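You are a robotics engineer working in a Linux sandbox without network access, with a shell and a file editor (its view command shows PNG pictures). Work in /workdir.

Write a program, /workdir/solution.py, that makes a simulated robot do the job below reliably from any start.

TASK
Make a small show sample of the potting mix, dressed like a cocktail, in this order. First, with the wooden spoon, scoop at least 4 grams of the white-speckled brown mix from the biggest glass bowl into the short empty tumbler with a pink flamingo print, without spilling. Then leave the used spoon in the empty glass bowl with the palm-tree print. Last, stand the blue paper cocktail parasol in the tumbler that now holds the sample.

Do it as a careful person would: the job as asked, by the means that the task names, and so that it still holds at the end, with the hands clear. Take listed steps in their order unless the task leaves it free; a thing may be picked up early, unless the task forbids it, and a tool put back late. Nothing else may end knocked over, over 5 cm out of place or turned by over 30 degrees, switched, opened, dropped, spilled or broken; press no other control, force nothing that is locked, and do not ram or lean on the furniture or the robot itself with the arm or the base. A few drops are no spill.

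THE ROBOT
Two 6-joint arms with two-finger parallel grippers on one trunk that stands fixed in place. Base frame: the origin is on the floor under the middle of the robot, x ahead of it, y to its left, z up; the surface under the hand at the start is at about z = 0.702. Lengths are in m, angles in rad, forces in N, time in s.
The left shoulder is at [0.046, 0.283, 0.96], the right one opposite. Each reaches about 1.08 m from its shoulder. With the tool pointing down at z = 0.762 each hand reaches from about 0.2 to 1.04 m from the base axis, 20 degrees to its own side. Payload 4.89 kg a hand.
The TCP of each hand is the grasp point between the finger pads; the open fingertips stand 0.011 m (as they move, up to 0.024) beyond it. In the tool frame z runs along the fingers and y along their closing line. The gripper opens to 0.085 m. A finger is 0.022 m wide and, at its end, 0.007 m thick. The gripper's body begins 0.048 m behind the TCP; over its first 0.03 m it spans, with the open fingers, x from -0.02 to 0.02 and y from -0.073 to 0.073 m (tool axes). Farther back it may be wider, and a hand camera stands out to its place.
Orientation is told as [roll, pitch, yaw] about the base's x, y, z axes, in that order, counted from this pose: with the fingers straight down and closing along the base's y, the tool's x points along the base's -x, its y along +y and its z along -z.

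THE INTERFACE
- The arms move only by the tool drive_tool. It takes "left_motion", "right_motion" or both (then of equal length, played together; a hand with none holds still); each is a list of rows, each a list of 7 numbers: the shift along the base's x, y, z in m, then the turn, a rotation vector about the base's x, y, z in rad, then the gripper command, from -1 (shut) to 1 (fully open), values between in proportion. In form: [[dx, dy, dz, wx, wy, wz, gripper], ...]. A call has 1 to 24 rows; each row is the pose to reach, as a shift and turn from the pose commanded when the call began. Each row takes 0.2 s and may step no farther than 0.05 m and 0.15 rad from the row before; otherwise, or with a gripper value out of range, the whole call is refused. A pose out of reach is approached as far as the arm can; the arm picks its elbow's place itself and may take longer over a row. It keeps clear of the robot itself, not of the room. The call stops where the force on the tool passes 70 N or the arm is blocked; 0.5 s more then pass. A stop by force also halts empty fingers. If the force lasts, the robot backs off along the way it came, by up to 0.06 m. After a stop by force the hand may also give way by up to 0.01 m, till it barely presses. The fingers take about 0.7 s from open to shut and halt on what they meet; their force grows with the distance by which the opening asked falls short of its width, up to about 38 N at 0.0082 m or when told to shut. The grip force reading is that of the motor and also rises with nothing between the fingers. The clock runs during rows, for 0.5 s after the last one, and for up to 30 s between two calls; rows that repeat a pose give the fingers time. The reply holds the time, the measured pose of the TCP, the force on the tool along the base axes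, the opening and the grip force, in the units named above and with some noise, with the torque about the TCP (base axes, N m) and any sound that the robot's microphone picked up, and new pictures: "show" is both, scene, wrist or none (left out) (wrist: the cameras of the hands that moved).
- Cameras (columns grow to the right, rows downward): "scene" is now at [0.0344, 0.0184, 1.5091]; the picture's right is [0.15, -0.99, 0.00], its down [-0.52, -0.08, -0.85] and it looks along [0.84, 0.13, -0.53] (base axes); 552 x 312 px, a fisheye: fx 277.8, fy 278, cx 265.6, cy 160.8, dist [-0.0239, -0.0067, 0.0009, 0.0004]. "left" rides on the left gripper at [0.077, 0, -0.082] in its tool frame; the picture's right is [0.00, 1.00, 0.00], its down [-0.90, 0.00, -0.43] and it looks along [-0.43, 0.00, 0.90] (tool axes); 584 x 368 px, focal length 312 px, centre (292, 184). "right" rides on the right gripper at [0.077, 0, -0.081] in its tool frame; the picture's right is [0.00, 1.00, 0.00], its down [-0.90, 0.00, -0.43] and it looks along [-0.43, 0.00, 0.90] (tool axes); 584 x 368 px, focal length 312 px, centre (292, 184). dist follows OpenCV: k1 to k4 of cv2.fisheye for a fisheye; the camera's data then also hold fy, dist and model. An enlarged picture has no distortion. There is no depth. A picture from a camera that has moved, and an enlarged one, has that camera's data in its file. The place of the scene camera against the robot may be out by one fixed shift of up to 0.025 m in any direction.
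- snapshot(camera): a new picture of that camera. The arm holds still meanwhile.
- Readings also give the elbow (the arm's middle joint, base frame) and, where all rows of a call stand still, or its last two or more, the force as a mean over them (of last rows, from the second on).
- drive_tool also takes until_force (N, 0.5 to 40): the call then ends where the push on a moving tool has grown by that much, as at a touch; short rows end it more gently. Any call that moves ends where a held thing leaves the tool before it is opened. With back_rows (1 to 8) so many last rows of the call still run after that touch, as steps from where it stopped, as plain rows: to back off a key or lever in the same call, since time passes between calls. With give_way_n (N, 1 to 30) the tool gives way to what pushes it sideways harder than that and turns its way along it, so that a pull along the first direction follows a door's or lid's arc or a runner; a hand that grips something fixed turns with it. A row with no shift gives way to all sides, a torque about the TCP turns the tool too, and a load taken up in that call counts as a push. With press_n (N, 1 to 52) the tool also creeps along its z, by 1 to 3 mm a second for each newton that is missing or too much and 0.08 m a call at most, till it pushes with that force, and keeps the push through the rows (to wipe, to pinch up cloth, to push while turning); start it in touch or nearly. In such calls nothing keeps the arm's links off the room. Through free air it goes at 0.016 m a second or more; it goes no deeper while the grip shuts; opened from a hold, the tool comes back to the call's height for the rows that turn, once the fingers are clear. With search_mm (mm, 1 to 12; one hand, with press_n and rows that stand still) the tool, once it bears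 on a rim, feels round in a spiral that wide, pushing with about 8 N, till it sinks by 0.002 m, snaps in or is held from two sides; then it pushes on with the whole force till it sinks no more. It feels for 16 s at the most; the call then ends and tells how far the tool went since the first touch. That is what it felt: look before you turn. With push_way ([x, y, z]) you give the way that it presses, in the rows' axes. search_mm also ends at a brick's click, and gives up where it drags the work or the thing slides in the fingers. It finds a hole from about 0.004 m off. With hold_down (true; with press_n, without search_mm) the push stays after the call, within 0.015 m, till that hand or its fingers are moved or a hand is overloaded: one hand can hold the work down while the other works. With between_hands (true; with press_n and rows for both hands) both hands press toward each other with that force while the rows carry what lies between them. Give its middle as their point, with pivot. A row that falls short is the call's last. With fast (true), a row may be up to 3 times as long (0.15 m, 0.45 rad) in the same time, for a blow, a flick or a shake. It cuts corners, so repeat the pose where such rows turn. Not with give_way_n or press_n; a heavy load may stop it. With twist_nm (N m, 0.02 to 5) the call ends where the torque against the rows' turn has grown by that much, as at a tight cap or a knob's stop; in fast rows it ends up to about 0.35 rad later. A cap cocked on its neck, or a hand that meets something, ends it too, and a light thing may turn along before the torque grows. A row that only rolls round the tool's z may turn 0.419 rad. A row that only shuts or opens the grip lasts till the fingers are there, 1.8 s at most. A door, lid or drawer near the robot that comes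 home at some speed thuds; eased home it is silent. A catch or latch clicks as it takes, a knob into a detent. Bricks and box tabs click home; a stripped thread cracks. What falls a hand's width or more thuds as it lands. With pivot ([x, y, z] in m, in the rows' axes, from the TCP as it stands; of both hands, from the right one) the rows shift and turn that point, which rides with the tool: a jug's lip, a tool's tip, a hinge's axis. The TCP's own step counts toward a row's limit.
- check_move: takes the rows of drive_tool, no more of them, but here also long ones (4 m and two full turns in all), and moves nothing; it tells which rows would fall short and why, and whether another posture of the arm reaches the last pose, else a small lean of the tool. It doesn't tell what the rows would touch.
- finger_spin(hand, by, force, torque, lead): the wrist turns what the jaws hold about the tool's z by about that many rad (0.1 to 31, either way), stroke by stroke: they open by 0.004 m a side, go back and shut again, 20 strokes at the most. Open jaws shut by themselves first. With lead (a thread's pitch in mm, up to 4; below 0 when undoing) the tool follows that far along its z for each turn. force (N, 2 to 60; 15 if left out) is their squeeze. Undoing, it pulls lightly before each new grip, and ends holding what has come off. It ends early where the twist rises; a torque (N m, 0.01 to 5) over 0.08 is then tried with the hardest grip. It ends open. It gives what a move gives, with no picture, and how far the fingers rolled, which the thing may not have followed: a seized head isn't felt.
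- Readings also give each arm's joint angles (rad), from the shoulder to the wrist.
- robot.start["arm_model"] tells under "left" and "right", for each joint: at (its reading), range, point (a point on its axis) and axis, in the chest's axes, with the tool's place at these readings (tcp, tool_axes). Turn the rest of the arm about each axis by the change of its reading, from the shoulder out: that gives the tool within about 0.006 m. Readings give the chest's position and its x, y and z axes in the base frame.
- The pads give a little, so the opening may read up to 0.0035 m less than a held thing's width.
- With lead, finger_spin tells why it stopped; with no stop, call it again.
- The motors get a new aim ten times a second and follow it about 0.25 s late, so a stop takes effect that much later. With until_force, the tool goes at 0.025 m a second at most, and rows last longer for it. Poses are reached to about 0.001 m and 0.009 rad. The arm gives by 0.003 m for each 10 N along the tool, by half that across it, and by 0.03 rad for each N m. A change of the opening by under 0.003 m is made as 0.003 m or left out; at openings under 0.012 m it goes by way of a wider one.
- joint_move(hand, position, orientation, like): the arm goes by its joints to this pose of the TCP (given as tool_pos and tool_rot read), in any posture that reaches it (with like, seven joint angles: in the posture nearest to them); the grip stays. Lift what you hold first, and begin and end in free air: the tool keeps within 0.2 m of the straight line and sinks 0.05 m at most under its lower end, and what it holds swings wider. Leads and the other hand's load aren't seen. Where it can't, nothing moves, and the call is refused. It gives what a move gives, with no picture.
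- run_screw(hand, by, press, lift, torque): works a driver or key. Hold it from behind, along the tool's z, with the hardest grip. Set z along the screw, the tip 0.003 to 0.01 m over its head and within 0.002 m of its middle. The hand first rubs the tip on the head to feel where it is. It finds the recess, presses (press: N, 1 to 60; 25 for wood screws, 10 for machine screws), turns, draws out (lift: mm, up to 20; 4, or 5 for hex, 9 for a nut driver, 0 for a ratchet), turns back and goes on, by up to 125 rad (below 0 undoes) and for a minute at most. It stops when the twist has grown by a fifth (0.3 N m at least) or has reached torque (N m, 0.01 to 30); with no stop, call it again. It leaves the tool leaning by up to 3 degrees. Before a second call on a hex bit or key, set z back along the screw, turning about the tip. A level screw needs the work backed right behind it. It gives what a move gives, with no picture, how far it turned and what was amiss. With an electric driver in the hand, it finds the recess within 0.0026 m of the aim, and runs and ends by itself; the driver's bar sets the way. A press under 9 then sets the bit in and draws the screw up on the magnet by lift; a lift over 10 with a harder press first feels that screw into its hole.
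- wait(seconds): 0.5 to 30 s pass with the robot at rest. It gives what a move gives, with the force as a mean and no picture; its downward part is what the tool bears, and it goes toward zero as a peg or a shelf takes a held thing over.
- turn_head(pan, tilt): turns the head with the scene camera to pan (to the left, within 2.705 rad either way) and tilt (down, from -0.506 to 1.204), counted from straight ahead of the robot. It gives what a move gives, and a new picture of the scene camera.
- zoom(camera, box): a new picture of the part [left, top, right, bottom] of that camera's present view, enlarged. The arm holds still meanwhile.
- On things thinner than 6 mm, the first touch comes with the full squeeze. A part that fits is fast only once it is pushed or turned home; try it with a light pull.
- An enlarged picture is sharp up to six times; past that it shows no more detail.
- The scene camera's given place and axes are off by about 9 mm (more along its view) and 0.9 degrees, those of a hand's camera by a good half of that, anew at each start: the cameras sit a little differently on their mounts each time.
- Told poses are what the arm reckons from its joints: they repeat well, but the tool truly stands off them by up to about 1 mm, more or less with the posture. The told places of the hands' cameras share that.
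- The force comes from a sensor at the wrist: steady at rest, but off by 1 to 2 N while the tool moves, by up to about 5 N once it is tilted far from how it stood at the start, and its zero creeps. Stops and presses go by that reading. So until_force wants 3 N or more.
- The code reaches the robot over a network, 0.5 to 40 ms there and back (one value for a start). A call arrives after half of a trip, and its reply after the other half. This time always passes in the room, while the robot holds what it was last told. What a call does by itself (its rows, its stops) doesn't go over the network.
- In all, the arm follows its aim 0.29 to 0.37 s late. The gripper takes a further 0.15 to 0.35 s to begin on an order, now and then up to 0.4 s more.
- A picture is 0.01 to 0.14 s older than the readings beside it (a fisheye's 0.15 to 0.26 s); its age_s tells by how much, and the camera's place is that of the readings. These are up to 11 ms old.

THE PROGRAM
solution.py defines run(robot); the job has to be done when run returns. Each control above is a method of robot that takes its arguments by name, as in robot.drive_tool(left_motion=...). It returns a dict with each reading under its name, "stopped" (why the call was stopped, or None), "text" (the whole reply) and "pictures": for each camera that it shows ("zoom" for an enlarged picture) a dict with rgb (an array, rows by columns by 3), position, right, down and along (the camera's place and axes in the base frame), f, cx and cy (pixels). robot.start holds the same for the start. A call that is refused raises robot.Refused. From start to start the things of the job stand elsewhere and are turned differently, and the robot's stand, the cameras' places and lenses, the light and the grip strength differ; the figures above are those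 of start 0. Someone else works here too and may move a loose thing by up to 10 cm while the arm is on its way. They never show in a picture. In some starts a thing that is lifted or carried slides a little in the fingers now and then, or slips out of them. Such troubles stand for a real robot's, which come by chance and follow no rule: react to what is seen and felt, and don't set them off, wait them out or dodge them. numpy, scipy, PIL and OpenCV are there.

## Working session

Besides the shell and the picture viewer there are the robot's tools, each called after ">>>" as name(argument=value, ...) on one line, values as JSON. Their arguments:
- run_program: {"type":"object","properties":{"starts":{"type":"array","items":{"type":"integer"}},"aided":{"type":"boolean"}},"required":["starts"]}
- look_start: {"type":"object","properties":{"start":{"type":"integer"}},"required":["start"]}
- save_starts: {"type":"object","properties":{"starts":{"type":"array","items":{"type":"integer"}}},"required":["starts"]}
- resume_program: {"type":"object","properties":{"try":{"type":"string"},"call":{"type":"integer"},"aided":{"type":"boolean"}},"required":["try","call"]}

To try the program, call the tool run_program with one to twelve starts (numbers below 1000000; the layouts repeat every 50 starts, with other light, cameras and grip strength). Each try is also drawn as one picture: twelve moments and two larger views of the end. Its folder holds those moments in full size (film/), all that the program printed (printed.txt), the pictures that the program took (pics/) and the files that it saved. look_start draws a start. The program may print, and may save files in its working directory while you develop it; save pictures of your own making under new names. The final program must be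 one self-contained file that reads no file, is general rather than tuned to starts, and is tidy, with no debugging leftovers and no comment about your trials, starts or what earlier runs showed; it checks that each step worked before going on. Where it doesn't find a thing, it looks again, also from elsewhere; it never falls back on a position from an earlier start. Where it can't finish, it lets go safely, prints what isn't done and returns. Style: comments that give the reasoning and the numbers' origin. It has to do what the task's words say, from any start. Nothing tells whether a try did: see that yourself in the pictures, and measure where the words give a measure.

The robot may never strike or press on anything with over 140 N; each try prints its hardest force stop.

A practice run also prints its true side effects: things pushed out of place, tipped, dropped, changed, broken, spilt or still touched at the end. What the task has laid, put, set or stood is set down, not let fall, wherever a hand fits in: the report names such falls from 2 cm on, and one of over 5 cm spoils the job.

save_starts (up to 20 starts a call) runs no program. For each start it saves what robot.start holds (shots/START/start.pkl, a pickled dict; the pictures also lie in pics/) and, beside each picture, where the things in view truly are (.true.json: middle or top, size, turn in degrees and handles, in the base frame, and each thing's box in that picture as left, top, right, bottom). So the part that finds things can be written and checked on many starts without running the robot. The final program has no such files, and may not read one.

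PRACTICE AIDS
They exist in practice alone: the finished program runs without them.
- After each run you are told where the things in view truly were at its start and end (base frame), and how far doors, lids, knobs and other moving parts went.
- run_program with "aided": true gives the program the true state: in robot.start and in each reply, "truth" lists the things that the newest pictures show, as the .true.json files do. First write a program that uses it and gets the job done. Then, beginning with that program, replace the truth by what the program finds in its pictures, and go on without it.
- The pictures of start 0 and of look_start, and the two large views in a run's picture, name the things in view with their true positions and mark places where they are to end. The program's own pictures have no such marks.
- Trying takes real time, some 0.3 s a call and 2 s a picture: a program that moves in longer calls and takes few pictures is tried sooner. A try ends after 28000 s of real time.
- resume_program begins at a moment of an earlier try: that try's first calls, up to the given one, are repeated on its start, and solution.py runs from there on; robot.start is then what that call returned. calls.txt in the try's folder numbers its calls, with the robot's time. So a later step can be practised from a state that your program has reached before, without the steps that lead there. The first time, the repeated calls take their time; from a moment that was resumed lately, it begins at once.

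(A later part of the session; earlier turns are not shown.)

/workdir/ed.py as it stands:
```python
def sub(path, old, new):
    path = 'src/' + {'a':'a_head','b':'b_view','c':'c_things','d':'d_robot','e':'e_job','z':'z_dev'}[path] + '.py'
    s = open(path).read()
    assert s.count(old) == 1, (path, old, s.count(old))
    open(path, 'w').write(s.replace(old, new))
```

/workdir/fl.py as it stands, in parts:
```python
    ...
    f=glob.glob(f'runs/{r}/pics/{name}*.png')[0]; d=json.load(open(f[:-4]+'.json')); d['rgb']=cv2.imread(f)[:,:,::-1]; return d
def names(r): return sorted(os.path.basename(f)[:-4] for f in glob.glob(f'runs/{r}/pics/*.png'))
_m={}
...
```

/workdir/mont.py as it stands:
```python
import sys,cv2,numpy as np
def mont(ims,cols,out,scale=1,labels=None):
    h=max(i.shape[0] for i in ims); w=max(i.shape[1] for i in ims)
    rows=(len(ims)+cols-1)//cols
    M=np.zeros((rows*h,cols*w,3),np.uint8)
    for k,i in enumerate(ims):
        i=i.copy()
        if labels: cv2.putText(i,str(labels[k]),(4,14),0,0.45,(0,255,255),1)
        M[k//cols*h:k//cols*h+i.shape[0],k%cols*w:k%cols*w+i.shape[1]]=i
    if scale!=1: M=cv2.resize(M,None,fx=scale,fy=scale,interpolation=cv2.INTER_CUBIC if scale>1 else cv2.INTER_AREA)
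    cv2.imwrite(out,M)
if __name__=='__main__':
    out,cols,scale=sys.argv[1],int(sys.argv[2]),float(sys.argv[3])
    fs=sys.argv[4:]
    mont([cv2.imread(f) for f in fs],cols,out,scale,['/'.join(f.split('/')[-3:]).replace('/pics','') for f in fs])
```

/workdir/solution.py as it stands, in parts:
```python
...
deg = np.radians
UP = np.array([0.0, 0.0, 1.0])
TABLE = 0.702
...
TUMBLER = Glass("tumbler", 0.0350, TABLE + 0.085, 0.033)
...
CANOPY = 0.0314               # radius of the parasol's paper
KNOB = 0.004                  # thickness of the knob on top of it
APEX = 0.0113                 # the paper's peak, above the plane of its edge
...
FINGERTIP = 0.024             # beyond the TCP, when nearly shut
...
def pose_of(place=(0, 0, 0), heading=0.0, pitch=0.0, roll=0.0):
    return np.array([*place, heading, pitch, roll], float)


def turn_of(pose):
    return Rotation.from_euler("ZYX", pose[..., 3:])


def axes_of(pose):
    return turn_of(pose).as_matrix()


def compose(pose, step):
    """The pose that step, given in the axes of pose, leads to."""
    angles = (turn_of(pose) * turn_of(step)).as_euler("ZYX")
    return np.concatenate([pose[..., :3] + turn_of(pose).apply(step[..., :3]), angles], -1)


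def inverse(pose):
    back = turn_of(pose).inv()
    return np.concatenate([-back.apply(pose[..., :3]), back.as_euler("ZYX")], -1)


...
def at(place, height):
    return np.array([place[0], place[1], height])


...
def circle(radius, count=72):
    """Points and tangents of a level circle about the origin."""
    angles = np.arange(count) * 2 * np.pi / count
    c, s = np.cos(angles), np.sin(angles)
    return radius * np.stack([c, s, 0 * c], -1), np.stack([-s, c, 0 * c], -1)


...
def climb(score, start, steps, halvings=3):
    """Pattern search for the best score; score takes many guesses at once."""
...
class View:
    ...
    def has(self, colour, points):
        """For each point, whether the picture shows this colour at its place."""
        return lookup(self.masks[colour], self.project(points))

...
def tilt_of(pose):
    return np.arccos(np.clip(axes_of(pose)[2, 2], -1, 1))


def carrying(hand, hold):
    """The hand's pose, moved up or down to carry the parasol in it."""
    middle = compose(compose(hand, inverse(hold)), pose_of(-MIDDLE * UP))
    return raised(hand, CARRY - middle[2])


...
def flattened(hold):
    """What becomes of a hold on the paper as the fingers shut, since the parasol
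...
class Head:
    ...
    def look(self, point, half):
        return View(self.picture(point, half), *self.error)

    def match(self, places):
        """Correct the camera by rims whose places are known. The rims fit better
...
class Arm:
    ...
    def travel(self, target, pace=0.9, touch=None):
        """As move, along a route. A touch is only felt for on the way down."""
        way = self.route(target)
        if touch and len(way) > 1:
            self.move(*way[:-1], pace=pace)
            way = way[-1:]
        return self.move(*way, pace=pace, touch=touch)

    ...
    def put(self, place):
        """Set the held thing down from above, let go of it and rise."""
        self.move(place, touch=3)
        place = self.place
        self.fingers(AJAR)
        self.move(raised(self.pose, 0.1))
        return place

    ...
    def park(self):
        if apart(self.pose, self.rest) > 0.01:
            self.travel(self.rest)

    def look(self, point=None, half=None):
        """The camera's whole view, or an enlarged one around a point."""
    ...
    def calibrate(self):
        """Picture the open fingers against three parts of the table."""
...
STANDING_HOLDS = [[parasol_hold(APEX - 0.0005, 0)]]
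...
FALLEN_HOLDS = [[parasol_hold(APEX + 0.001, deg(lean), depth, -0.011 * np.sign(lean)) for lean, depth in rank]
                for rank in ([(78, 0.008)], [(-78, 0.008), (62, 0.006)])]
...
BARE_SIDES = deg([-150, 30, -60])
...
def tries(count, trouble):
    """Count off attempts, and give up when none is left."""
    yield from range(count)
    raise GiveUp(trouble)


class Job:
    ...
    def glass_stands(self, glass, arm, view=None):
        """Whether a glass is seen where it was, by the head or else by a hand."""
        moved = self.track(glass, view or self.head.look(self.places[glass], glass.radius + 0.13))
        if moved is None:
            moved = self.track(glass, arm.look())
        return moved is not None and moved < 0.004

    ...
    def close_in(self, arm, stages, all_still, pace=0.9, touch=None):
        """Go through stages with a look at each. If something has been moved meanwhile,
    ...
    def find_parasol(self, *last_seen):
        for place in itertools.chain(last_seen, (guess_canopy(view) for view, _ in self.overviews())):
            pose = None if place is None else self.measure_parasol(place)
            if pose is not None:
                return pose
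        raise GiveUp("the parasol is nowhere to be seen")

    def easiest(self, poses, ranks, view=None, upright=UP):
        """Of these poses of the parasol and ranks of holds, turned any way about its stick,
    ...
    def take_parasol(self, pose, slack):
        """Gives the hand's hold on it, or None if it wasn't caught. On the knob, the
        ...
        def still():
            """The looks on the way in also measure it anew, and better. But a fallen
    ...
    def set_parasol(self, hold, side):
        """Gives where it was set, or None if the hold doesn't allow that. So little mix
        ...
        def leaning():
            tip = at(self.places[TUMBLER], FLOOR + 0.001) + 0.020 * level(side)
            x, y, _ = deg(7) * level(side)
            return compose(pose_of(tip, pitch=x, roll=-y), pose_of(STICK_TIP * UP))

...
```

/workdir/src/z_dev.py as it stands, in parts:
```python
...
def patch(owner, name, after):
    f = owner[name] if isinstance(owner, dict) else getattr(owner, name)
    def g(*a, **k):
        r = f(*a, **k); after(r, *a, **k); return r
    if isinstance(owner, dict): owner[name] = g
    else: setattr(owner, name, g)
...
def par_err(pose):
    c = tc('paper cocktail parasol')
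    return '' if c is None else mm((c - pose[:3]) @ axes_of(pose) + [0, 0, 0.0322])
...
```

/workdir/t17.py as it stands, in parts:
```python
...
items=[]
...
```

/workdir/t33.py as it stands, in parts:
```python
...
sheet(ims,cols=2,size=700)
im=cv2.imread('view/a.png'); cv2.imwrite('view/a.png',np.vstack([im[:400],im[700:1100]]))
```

View /workdir/runs/101_start35/film.png

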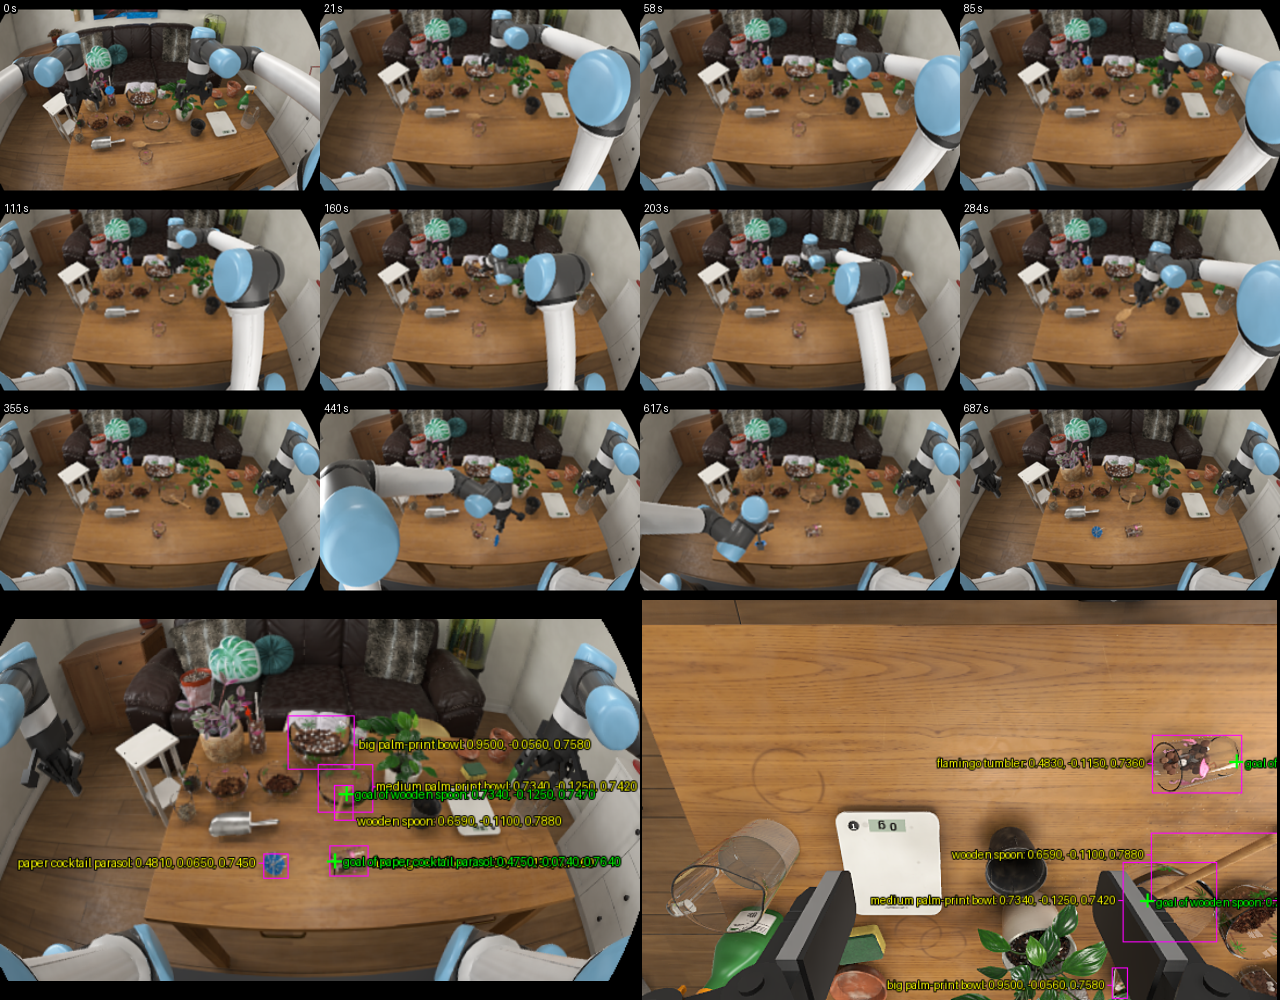

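```bash
cd /workdir && ls runs/101_start35/pics | grep -c png; ls runs/101_start35/pics | head -8; ls runs/101_start35/pics | tail -4; cat runs/101_start35/pics/$(ls runs/101_start35/pics | grep json | tail -1) | head -c 600; grep -v check_move runs/101_start35/calls.txt | awk '{printf "%s:%s:%s ", $1,$2,substr($4,1,2)}' | fold -w 4000 | tail -c 3500
```

```text
201
000_left.json
000_left.png
000_right.json
000_right.png
000_scene.json
000_scene.png
001_scene.json
001_scene.png
926_zoom.json
926_zoom.png
927_left.json
927_left.png
{"position": [0.5065, 0.0003, 1.0316], "right": [-0.9934, 0.0904, 0.0707], "down": [0.0111, 0.6895, -0.7241], "along": [-0.1143, -0.7185, -0.6859], "f": 311.6, "cx": 292.0, "cy": 184.0, "age_s": 0.054}o 319:296.3:dr 320:296.4:zo 322:299.9:dr 323:302.0:dr 325:303.4:dr 330:307.8:dr 331:307.9:zo 332:307.9:zo 335:312.3:dr 340:314.6:dr 341:314.6:sn 344:316.6:dr 345:316.6:sn 355:319.3:dr 356:319.4:zo 358:320.6:dr 359:320.6:zo 361:321.8:dr 362:321.8:zo 364:323.0:dr 365:323.0:zo 367:324.2:dr 368:324.2:zo 370:326.2:dr 371:326.2:zo 372:328.8:dr 375:332.9:dr 376:337.0:dr 377:337.0:zo 379:339.2:dr 380:339.2:zo 382:343.3:dr 383:345.3:dr 385:346.8:dr 390:348.9:dr 391:349.0:sn 394:350.9:dr 395:351.0:sn 398:354.5:dr 399:354.6:zo 400:354.6:zo 405:359.0:dr 406:359.0:zo 409:360.6:dr 410:360.6:zo 417:363.4:dr 418:363.5:zo 420:364.6:dr 421:364.6:zo 423:365.8:dr 424:365.8:zo 426:367.4:dr 427:369.4:dr 428:369.4:zo 430:374.8:dr 431:374.8:zo 438:377.9:dr 443:382.3:dr 444:382.4:zo 447:387.1:dr 448:387.1:zo 449:387.2:zo 454:391.3:dr 455:391.4:zo 458:392.9:dr 459:392.9:zo 460:393.3:zo 461:393.4:sn 468:396.2:dr 470:401.2:dr 471:401.2:zo 473:403.9:dr 474:403.9:zo 476:406.3:dr 477:406.3:zo 479:407.8:dr 480:409.9:dr 481:409.9:zo 483:412.4:dr 484:412.4:zo 491:416.7:dr 492:416.7:zo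 494:417.9:dr 495:417.9:zo 497:419.0:dr 499:421.6:dr 500:423.4:dr 502:424.9:dr 507:429.2:dr 508:429.3:zo 511:430.9:dr 512:431.0:zo 513:431.3:zo 514:431.4:sn 521:436.0:dr 523:441.0:dr 524:441.1:zo 526:443.7:dr 527:443.8:zo 529:446.1:dr 530:446.2:zo 532:447.7:dr 533:449.7:dr 534:449.7:zo 536:451.4:dr 541:456.3:dr 542:456.4:zo 545:457.9:dr 546:457.9:zo 547:458.3:zo 548:458.4:sn 555:463.0:dr 557:468.0:dr 558:468.0:zo 560:470.7:dr 561:470.7:zo 563:473.1:dr 564:473.1:zo 566:474.6:dr 567:476.5:dr 568:476.5:zo 570:479.0:dr 571:479.1:zo 578:482.9:dr 579:482.9:zo 581:484.0:dr 582:484.0:zo 584:485.2:dr 586:486.8:dr 591:491.5:dr 592:496.2:dr 593:496.2:zo 596:497.7:dr 597:497.8:zo 598:498.4:zo 599:498.6:sn 600:498.7:sn 607:505.2:dr 609:509.8:dr 610:509.8:zo 612:512.5:dr 613:512.5:zo 615:514.9:dr 616:514.9:zo 618:516.5:dr 619:518.5:dr 620:518.5:zo 622:520.7:d
r 623:520.7:zo 624:520.9:zo 635:526.6:dr 637:533.3:dr 638:535.1:dr 640:536.6:dr 645:539.7:dr 646:539.8:zo 649:541.3:dr 650:541.3:zo 651:541.7:zo 652:541.9:sn 653:542.0:sn 660:545.2:dr 662:550.3:dr 663:550.3:zo 665:552.9:dr 666:553.0:zo 668:555.4:dr 669:555.4:zo 671:557.0:dr 672:559.1:dr 673:559.1:zo 675:560.9:dr 680:563.5:dr 681:563.5:zo 684:567.1:dr 685:567.1:zo 686:567.2:zo 691:571.4:dr 692:571.4:zo 695:573.1:dr 696:573.1:zo 697:573.5:zo 698:573.6:sn 699:573.7:sn 706:577.6:dr 708:580.5:dr 709:580.5:zo 711:583.1:dr 712:583.2:zo 714:585.5:dr 715:585.6:zo 717:587.1:dr 718:589.2:dr 719:589.2:zo 721:591.3:dr 722:591.3:zo 723:591.5:zo 730:595.3:dr 732:601.1:dr 733:602.9:dr 735:604.4:dr 740:606.3:dr 741:606.4:zo 744:607.9:dr 745:607.9:zo 746:608.2:zo 747:608.3:sn 748:608.4:sn 755:612.7:dr 757:617.2:dr 758:617.3:zo 760:619.9:dr 761:620.0:zo 763:622.3:dr 764:622.4:zo 766:623.9:dr 767:625.9:dr 768:626.0:zo 770:628.1:dr 771:628.1:zo 772:628.3:zo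 779:632.5:dr 781:639.1:dr 782:641.1:dr 784:642.6:dr 789:644.8:dr 790:644.8:zo 793:646.3:dr 794:646.4:zo 795:646.7:zo 796:646.8:sn 797:646.9:sn 804:649.4:dr 806:654.4:dr 807:654.5:zo 809:657.1:dr 810:657.2:zo 812:659.5:dr 813:659.5:zo 815:661.1:dr 816:663.1:dr 817:663.1:zo 819:665.7:dr 820:665.7:zo 827:671.3:dr 828:671.3:zo 829:671.4:sn 830:671.5:zo 837:672.9:dr 838:673.0:zo 839:673.1:sn 840:673.2:zo 847:674.6:dr 848:674.6:zo 849:674.7:sn 850:674.8:zo 857:676.2:dr 858:676.2:zo 859:676.3:sn 860:676.4:zo 867:677.8:dr 868:677.9:zo 869:678.0:sn 870:678.1:zo 877:679.5:dr 878:679.5:zo 879:679.6:sn 883:682.1:dr 886:687.2:dr 
```

```bash
cd /workdir && cat > pp.py <<'EOF'
import sys,glob,cv2,numpy as np,os
r,lo,hi=sys.argv[1],int(sys.argv[2]),int(sys.argv[3]); S=int(sys.argv[4]) if len(sys.argv)>4 else 220
fs=[f for f in sorted(glob.glob(f'runs/{r}/pics/*.png')) if lo<=int(os.path.basename(f)[:3])<=hi]
ims=[]
for f in fs:
    im=cv2.imread(f); k=S/max(im.shape[:2]); im=cv2.resize(im,None,fx=k,fy=k,interpolation=cv2.INTER_AREA)
    c=np.zeros((S,S,3),np.uint8); c[:im.shape[0],:im.shape[1]]=im[:S,:S]; cv2.putText(c,os.path.basename(f)[:-4],(2,14),0,0.5,(0,255,255),1); ims.append(c)
n=1560//S
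ims+= [0*ims[0]]*(-len(ims)%n)
cv2.imwrite('view/a.png',np.vstack([np.hstack(ims[i:i+n]) for i in range(0,len(ims),n)])); print(len(fs))
EOF
python3 pp.py 101_start35 440 640 195
```

```text
42
```

View /workdir/view/a.png

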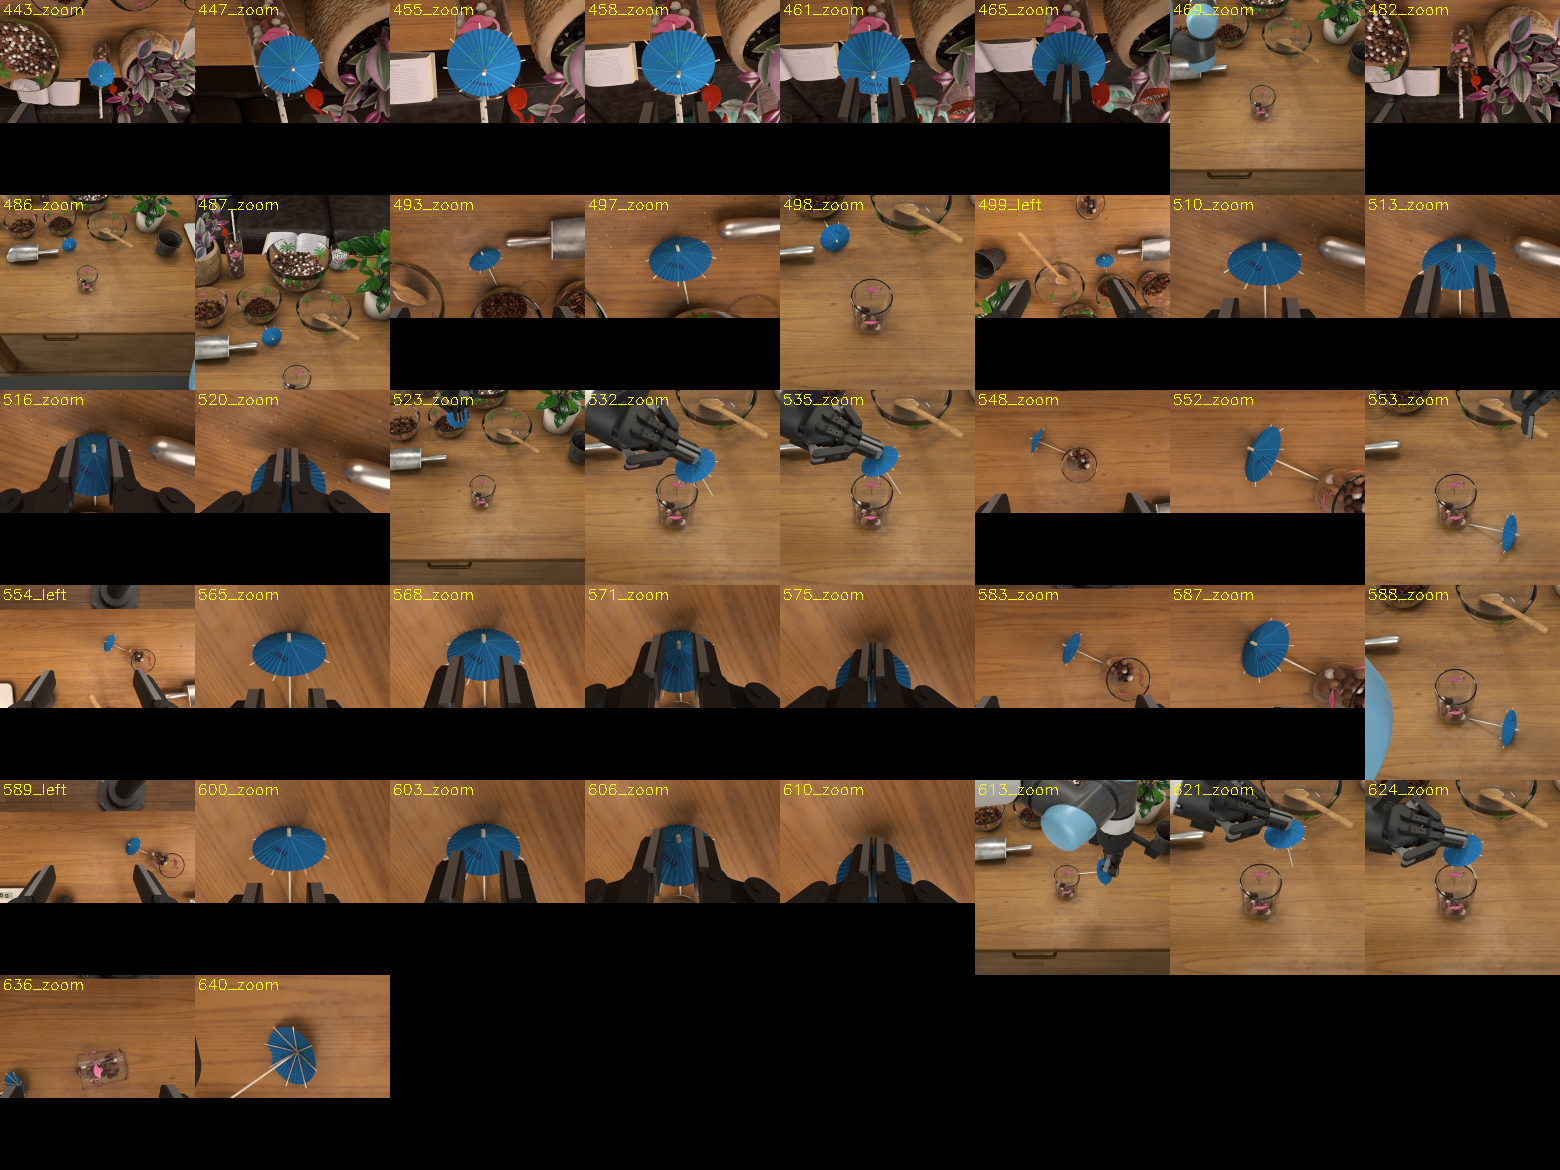

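```bash
cd /workdir && python3 - <<'EOF'
import cv2,numpy as np
ims=[]
for n in ('516_zoom','520_zoom','535_zoom','606_zoom','610_zoom','624_zoom'):
    im=cv2.imread(f'runs/101_start35/pics/{n}.png'); S=480; k=S/max(im.shape[:2]); im=cv2.resize(im,None,fx=k,fy=k,interpolation=cv2.INTER_AREA)
    c=np.zeros((400,S,3),np.uint8); im=im[:400]; c[:im.shape[0],:im.shape[1]]=im; cv2.putText(c,n,(2,14),0,0.5,(0,255,255),1); ims.append(c)
cv2.imwrite('view/a.png',np.vstack([np.hstack(ims[:3]),np.hstack(ims[3:])]))
EOF
cat exp_rec.py; grep -h "parasol taken True\|parasol set" runs/09[0-9]_*/log.txt | awk '{print}' | grep -v False | python3 -c "
import sys,re
for l in sys.stdin:
    m=re.search(r'\[(.*?)\]',l)
    if m and max(abs(int(x)) for x in m[1].split())>6: print(l.strip())
"
```

```text
def run(robot):
    spy = Spy(robot)
    pics = {s: spy.snapshot(camera=s)['pictures'][s] for s in ('left', 'right')}
    spy.start = dict(spy.wait(seconds=0.5), pictures=pics)
    j = Job(spy); arm = j.left
    patch(Job, 'take_parasol', lambda r, s, p, slack: print('miss' if r is None else 'P' if flattened(r) is not None else 'S' if r[2] < 0 else 'L%d' % dg(r[4]) if tilt_of(p) > 0.8 else 'K', end=' '))
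    patch(Job, 'lay_parasol', lambda r, s, h: print('laid', end=' '))
    Slipped.__init__ = lambda s: print('LOST', end=' ')
    try:
        arm.move(raised(arm.pose, max(0, 1.05 - arm.pose[2]))); arm.park(); arm.calibrate()
        j.head.look(np.array([0.6, -0.05, 0.75]), 0.4)
        j.places = {g: at(tc(n), g.rim) for g, n in NAMES.items()}; j.head.match(j.places)
        j.stand_parasol(); print('ok', DEV['truth']['paper cocktail parasol']['tilt'])
    except Exception: traceback.print_exc(file=LOG); print(traceback.format_exc()[-300:])
370.9 parasol taken True 0.0032 [ 9 -4 -1]
389.8 parasol set -150.0 [-6  7 -1]
66.5 parasol taken True 0.0035 [2 7 1]
193.6 parasol set -150.0 [-8  4 -1]
375.9 parasol taken True 0.0032 [8 1 0]
72.6 parasol taken True 0.0033 [12  5  2]
242.2 parasol set -150.0 [ 8  5 -7]
338.2 parasol set -150.0 [-1  8 -3]
342.9 parasol set -150.0 [12  6 -7]
```

View /workdir/view/a.png

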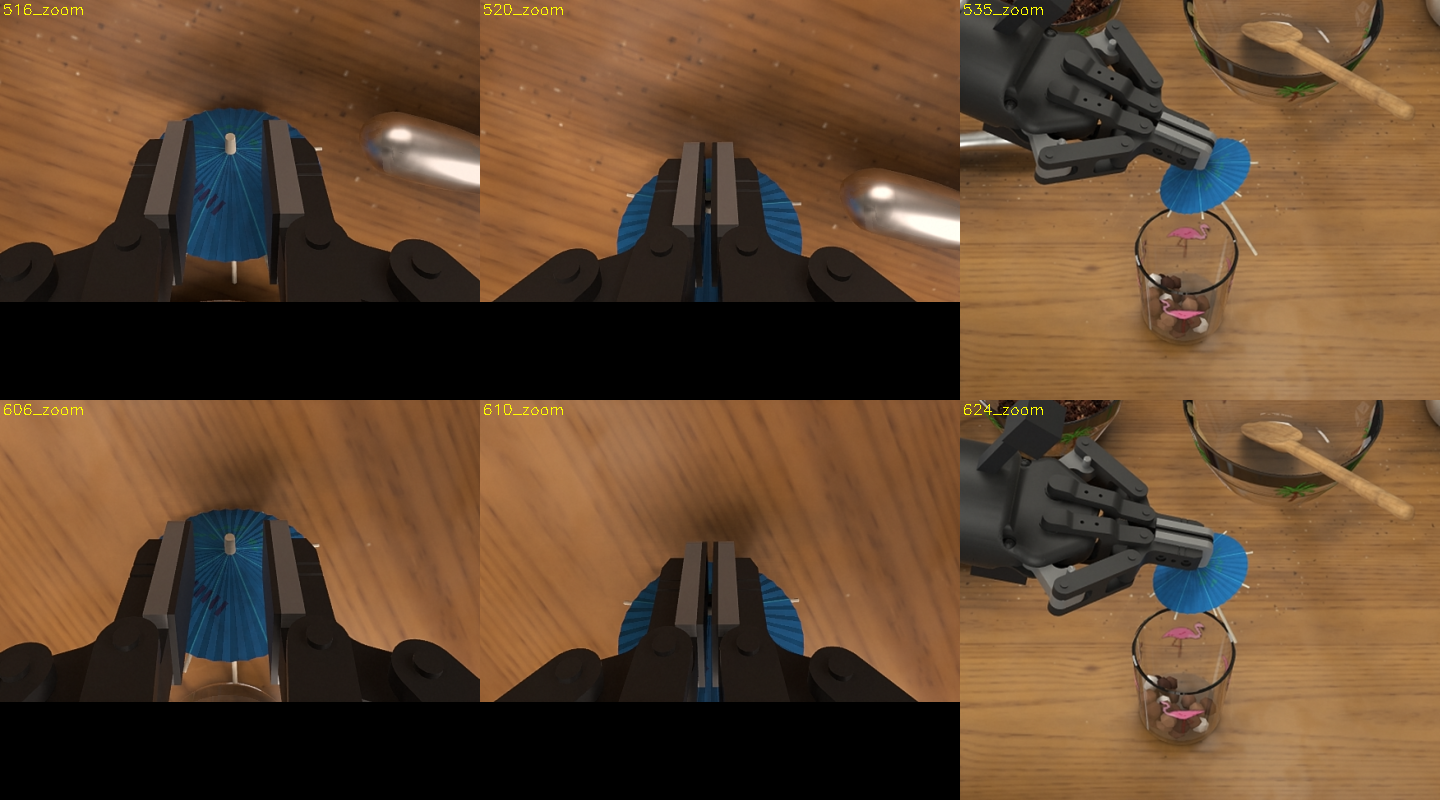

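```bash
cd /workdir && python3 pp.py 101_start35 360 442 220
```

```text
16
```

View /workdir/view/a.png

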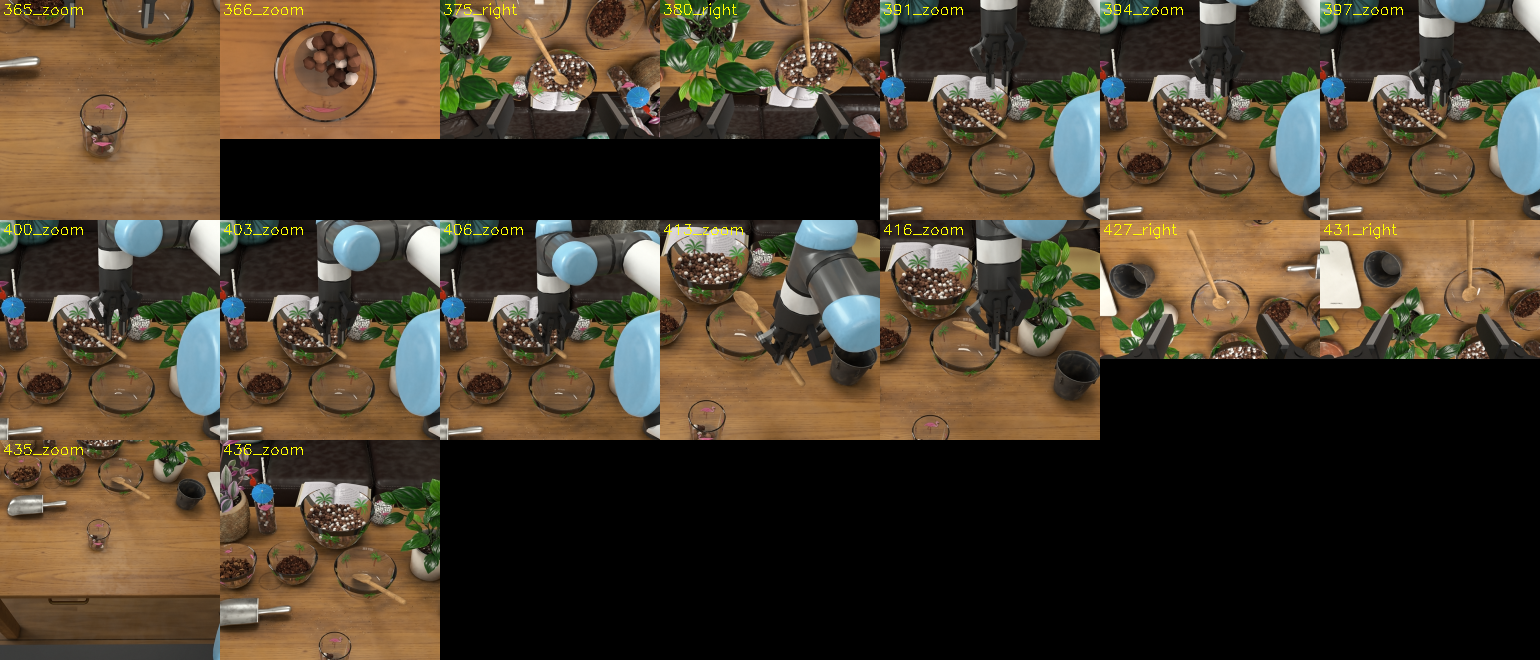

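```bash
cd /workdir && python3 - <<'EOF'
import glob,json,os,cv2,numpy as np
ims=[]
for f in sorted(glob.glob('runs/101_start35/pics/*.json')):
    n=int(os.path.basename(f)[:3]); d=json.load(open(f))
    if n>=636 and n<880 and d['position'][2]>1.4:
        im=cv2.resize(cv2.imread(f[:-4]+'png'),(190,190),interpolation=cv2.INTER_AREA); cv2.putText(im,str(n),(2,14),0,0.5,(0,255,255),1); ims.append(im)
n=8; ims+=[0*ims[0]]*(-len(ims)%n)
cv2.imwrite('view/a.png',np.vstack([np.hstack(ims[i:i+n]) for i in range(0,len(ims),n)]))
EOF
```

```text
(no output)
```

View /workdir/view/a.png

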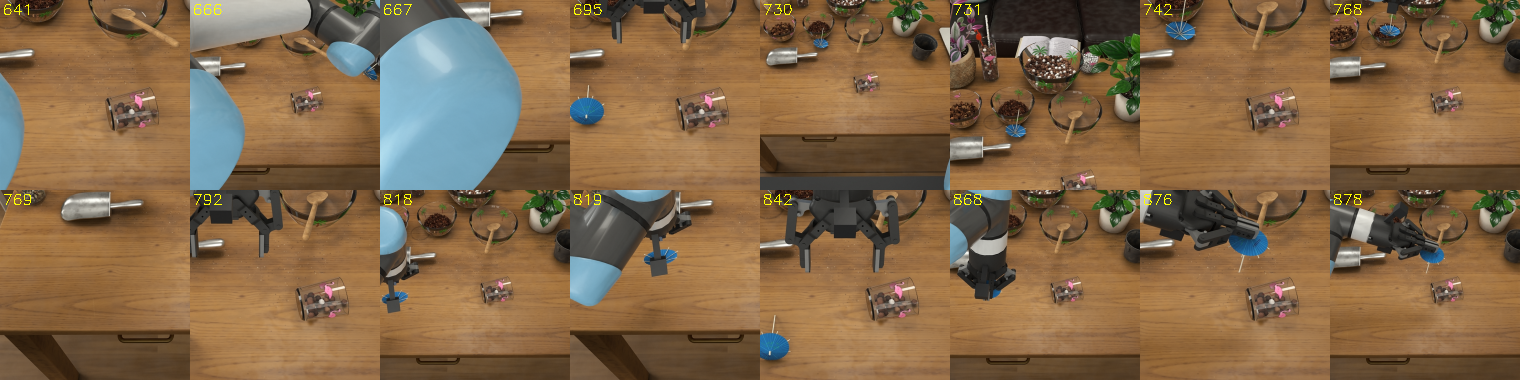

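```bash
cd /workdir && cat exp_drop.py | cut -c1-200; cat lib.py | head -30 | cut -c1-200
```

```text
def run(robot):
    spy = Spy(robot)
    pics = {s: spy.snapshot(camera=s)['pictures'][s] for s in ('left', 'right')}
    spy.start = dict(robot.start, pictures=pics)
    j = Job(spy); arm = j.left
    arm.mount = MOUNT
    arm.width = 0; arm.hold = PARASOL_HOLD; arm.taken_at = arm.place
    with suppress(Slipped): arm.travel(pose_of(DROP[:3], 0, *deg(DROP[3:])))
    arm.fingers(0.03); arm.park()
    j.head.look(at(DROP, 0.75), 0.3); t = DEV['truth']['paper cocktail parasol']; print(t); c = np.array(t['centre'])
    for off in ((0, 0, 0), (0.0, 0.1, 0)):
        arm.face(c + off); arm.look(c, 0.12); arm.step((-0.03, -0.12, 0)); arm.look(c, 0.08)
import glob,pickle,time,sys
exec(''.join(open(f).read() for f in sorted(glob.glob('/workdir/src/[a-y]_*.py'))))
from mont import mont
def ld(r,n): return pickle.load(open(f'/workdir/runs/{r}/{n}.pkl','rb'))
def tru(p,name):
    ts=[t for t in (p.get('truth') or []) if t['name']==name]
    return min(ts,key=lambda t:t['centre'][0]) if ts else None
TN,MN,BN,SN,PN='flamingo tumbler','medium palm-print bowl','big palm-print bowl','wooden spoon','paper cocktail parasol'
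def hview(p,err,hand=None):
    if hand is None: ax=np.array([p[k] for k in('right','down','along')]).T
    else: ax=axes_of(hpose(p,hand))@CAMERA_AXES
    return View(p,ax@axes_of(err)@ax.T,ax@err[:3])
def hpose(p,h): return np.r_[p['last'][h+'_tool_pos'],p['last'][h+'_tool_rot'][::-1]]
def tspoon(t):
    c,h=np.array(t['centre']),np.array(t['handles'][0]); return c,h
def draw(v,P,im=None,col=(0,255,0),s=1):
    im=cv2.resize(np.uint8(v.rgb[:,:,::-1]),None,fx=s,fy=s,interpolation=cv2.INTER_CUBIC) if im is None else im
    for u in v.project(np.asarray(P).reshape(-1,3))*s:
        if np.abs(u).max()<5000: cv2.circle(im,(int(u[0]),int(u[1])),1,col,-1)
    return im
def wrap(a): return (a+np.pi)%(2*np.pi)-np.pi
np.set_printoptions(suppress=True,linewidth=200,precision=3)
def lv(r,n):
    p=pickle.load(open(sorted(glob.glob(f'/workdir/runs/{r}*/v{n:03d}.pkl'),key=len)[0],'rb')); v=View.__new__(View)
    v.rgb=np.float32(p['rgb']); v.axes=p['axes']; v.eye=p['eye']; v.focal=p['focal']; v.centre=p['centre']; v.fields={}; v.p=p; return v
mm=lambda x:np.round(np.array(x)*1000,1)
def sheet(items,cols=4,size=400,out='view/a.png'):
    T=[]
    for it in items:
        im,lab=(it if isinstance(it[0],np.ndarray) else (np.uint8(lv(*it).rgb[:,:,::-1]),'%s:%d'%it)); h,w=im.shape[:2]; s=size/max(h,w); t=np.zeros((size,size,3),np.uint8); im=cv2.resize(im,None,fx=s
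```

```bash
cd /workdir && cat > p5.py <<'EOF'
from ed import sub
sub('c', '''def drawing_out(pose):''', '''def fit_knob_hold(view, hand, hold):
    """Refine a hold on the knob, about which the parasol may have swung between the pads.
    Gives it, and the share of the paper's edge that shows; the fingers hide the rest."""
    parasol = inverse(hold)
    knob = pose_of(compose(parasol, pose_of((APEX + KNOB / 2) * UP))[:3])

    def score(changes, gap):
        poses = compose(hand, compose(knob + changes, parasol - knob))
        axes = axes_of(poses).transpose(0, 2, 1)
        inside, outside = (view.has("bluish", poses[:, None, :3] + circle(radius)[0] @ axes).mean(1)
                           for radius in (CANOPY - gap, CANOPY + gap))
        # The knob can't have slid by more than a few mm and still be held.
        return inside - outside - np.sum((changes[:, :3] / 0.01) ** 2, 1)

    swings = np.array([pose_of(pitch=swing) for swing in deg(range(-45, 46, 3))])
    best = swings[np.argmax(score(swings, 0.003))]
    for gap in (0.002, 0.0007):
        best, quality = climb(lambda g: score(g, gap), best, gap * np.array([0.5, 0.5, 0.5, 0, 20, 0]))
    return inverse(compose(knob + best, parasol - knob)), quality


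def drawing_out(pose):''')
sub('e', '''    def lay_parasol(self, hold):
        """Lay it on bare table, where it can be taken by a better hold: on its side, or
        failing that upside down. About 0.42 ahead, the hand has room to lean either way."""
        arm = self.left
''', '''    def present_hold(self, hold):
        """The hold as the hand's camera now shows it. Only the short knob lets the parasol swing."""
        if not on_knob(hold):
            return hold
        arm = self.left
        seen, quality = fit_knob_hold(arm.look(compose(arm.pose, inverse(hold))[:3], 0.055), arm.pose, hold)
        return seen if quality > 0.15 else hold

    def lay_parasol(self, hold):
        """Lay it on bare table, where it can be taken by a better hold: on its side, or
        failing that upside down. About 0.42 ahead, the hand has room to lean either way."""
        arm, hold = self.left, self.present_hold(hold)
''')
sub('c', '''def paper_hold(lean, side, turn=0.0):''', '''def on_knob(hold):
    """Whether the fingertips are over the paper's peak, rather than at its edge or on the stick."""
    return compose(hold, pose_of(-FINGERTIP * UP))[2] > APEX / 2 and flattened(hold) is None


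def paper_hold(lean, side, turn=0.0):''')
sub('e', '''        for _ in tries(6, "the tumbler doesn't stay in sight and in place"):
            _, hold = self.easiest([leaning()], [[hold]], self.head.look(self.places[TUMBLER], 0.25))
            if hold is None:
                return None
''', '''        def still():
            """A swing of 5 degrees takes the tip 0.008 off, of the 0.013 that it has to spare."""
            swing = turn_of(self.present_hold(hold)) * turn_of(hold).inv()
            return self.glass_stands(TUMBLER, arm) and swing.magnitude() < deg(5)

        for _ in tries(8, "the tumbler and the parasol don't stay in sight and in place"):
            view = self.head.look(self.places[TUMBLER], 0.25)
            _, hold = self.easiest([leaning()], [[self.present_hold(hold)]], view)
            if hold is None:
                return None
''')
sub('e', '''self.close_in(arm, stages, lambda: self.glass_stands(TUMBLER, arm))''', '''self.close_in(arm, stages, still)''')
sub('z', '''patch(Job, 'lay_spoon',''', '''patch(globals(), 'fit_knob_hold', lambda r, v, hand, h: log('  knob', v.n, 'lean', dg(tilt_of(h)), dg(tilt_of(r[0])), 'q %.2f' % r[1], 'was', par_err(compose(hand, inverse(h))), 'now', par_err(compose(hand, inverse(r[0]))), 'tilt', dg(tilt_of(compose(hand, inverse(r[0])))), DEV['truth'].get('paper cocktail parasol', {}).get('tilt')))
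patch(Job, 'lay_spoon',''')
EOF
python3 p5.py; python3 - <<'EOF'
exec(open('/workdir/lib.py').read())
for rank in STANDING_HOLDS+FALLEN_HOLDS: print([int(on_knob(h)) for h in rank], [int(h[2]>APEX) for h in rank], [int(on_knob(flattened(h))) for h in rank if flattened(h) is not None], [round(compose(h,pose_of(-FINGERTIP*UP))[2]*1000) for h in rank][:3])
EOF
cat > exp_swing.py <<'EOF'


def run(robot):
    spy = Spy(robot)
    try:
        j = Job(spy); arm = j.left; arm.calibrate(); j.right.park()
        j.head.look(np.array([0.6, -0.05, 0.75]), 0.4)
        j.places = {g: at(tc(n), g.rim) for g, n in NAMES.items()}; j.head.match(j.places)
        rng = np.random.default_rng(int(abs(j.places[TUMBLER][0]) * 1e5))
        pose = j.find_parasol()
        for k in range(3):
            with suppress(Slipped):
                hold = j.take_parasol(pose, 0.002)
                if hold is not None:
                    j.present_hold(hold)
                    spot = np.array([rng.uniform(0.38, 0.47), j.places[TUMBLER][1] + rng.uniform(0.12, 0.22)])
                    for h in rng.permutation(np.arange(0, 360, 30)):
                        p, t = j.easiest([pose_of(at(spot, TABLE + 0.045), deg(h), deg(75))], [[j.present_hold(hold)]])
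                        if p is not None:
                            arm.travel(carrying(compose(p, t), t)); j.present_hold(t); arm.put(compose(p, t)); pose = p; break
            pose = j.find_parasol(pose[:3])
        with suppress(Slipped):
            hold = j.take_parasol(pose, 0.002)
            if hold is not None: print(j.set_parasol(hold, BARE_SIDES[0]) is not None)
        arm.park(); j.head.look(j.places[TUMBLER], 0.2)
    except Exception: traceback.print_exc(file=LOG); print(traceback.format_exc()[-300:])
EOF
cat src/*_*.py exp_swing.py > solution.py
```

```text
[1] [1] [] [11]
[1] [1] [] [21]
[1, 1] [1, 1] [] [21, 19]
[0, 0, 0, 0, 0, 0, 0, 0, 0, 0] [0, 0, 0, 0, 0, 0, 0, 0, 0, 0] [] [-42, -45, -48]
[0, 0, 0, 0, 0] [0, 0, 0, 0, 0] [] [-32, -34, -34]
[0, 0, 0, 0, 0, 0, 0, 0, 0, 0] [0, 0, 0, 0, 0, 0, 0, 0, 0, 0] [] [-54, -56, -58]
[0, 0, 0, 0, 0, 0] [0, 0, 0, 0, 0, 0] [0, 0, 0, 0, 0, 0] [-2, -2, 0]
[0, 0, 0, 0, 0] [0, 0, 0, 0, 0] [] [-19, -21, -21]
[0, 0, 0, 0, 0, 0, 0, 0, 0, 0] [0, 0, 0, 0, 0, 0, 0, 0, 0, 0] [] [-68, -69, -70]
[0, 0, 0] [0, 0, 0] [] [-71, -71, -70]
```

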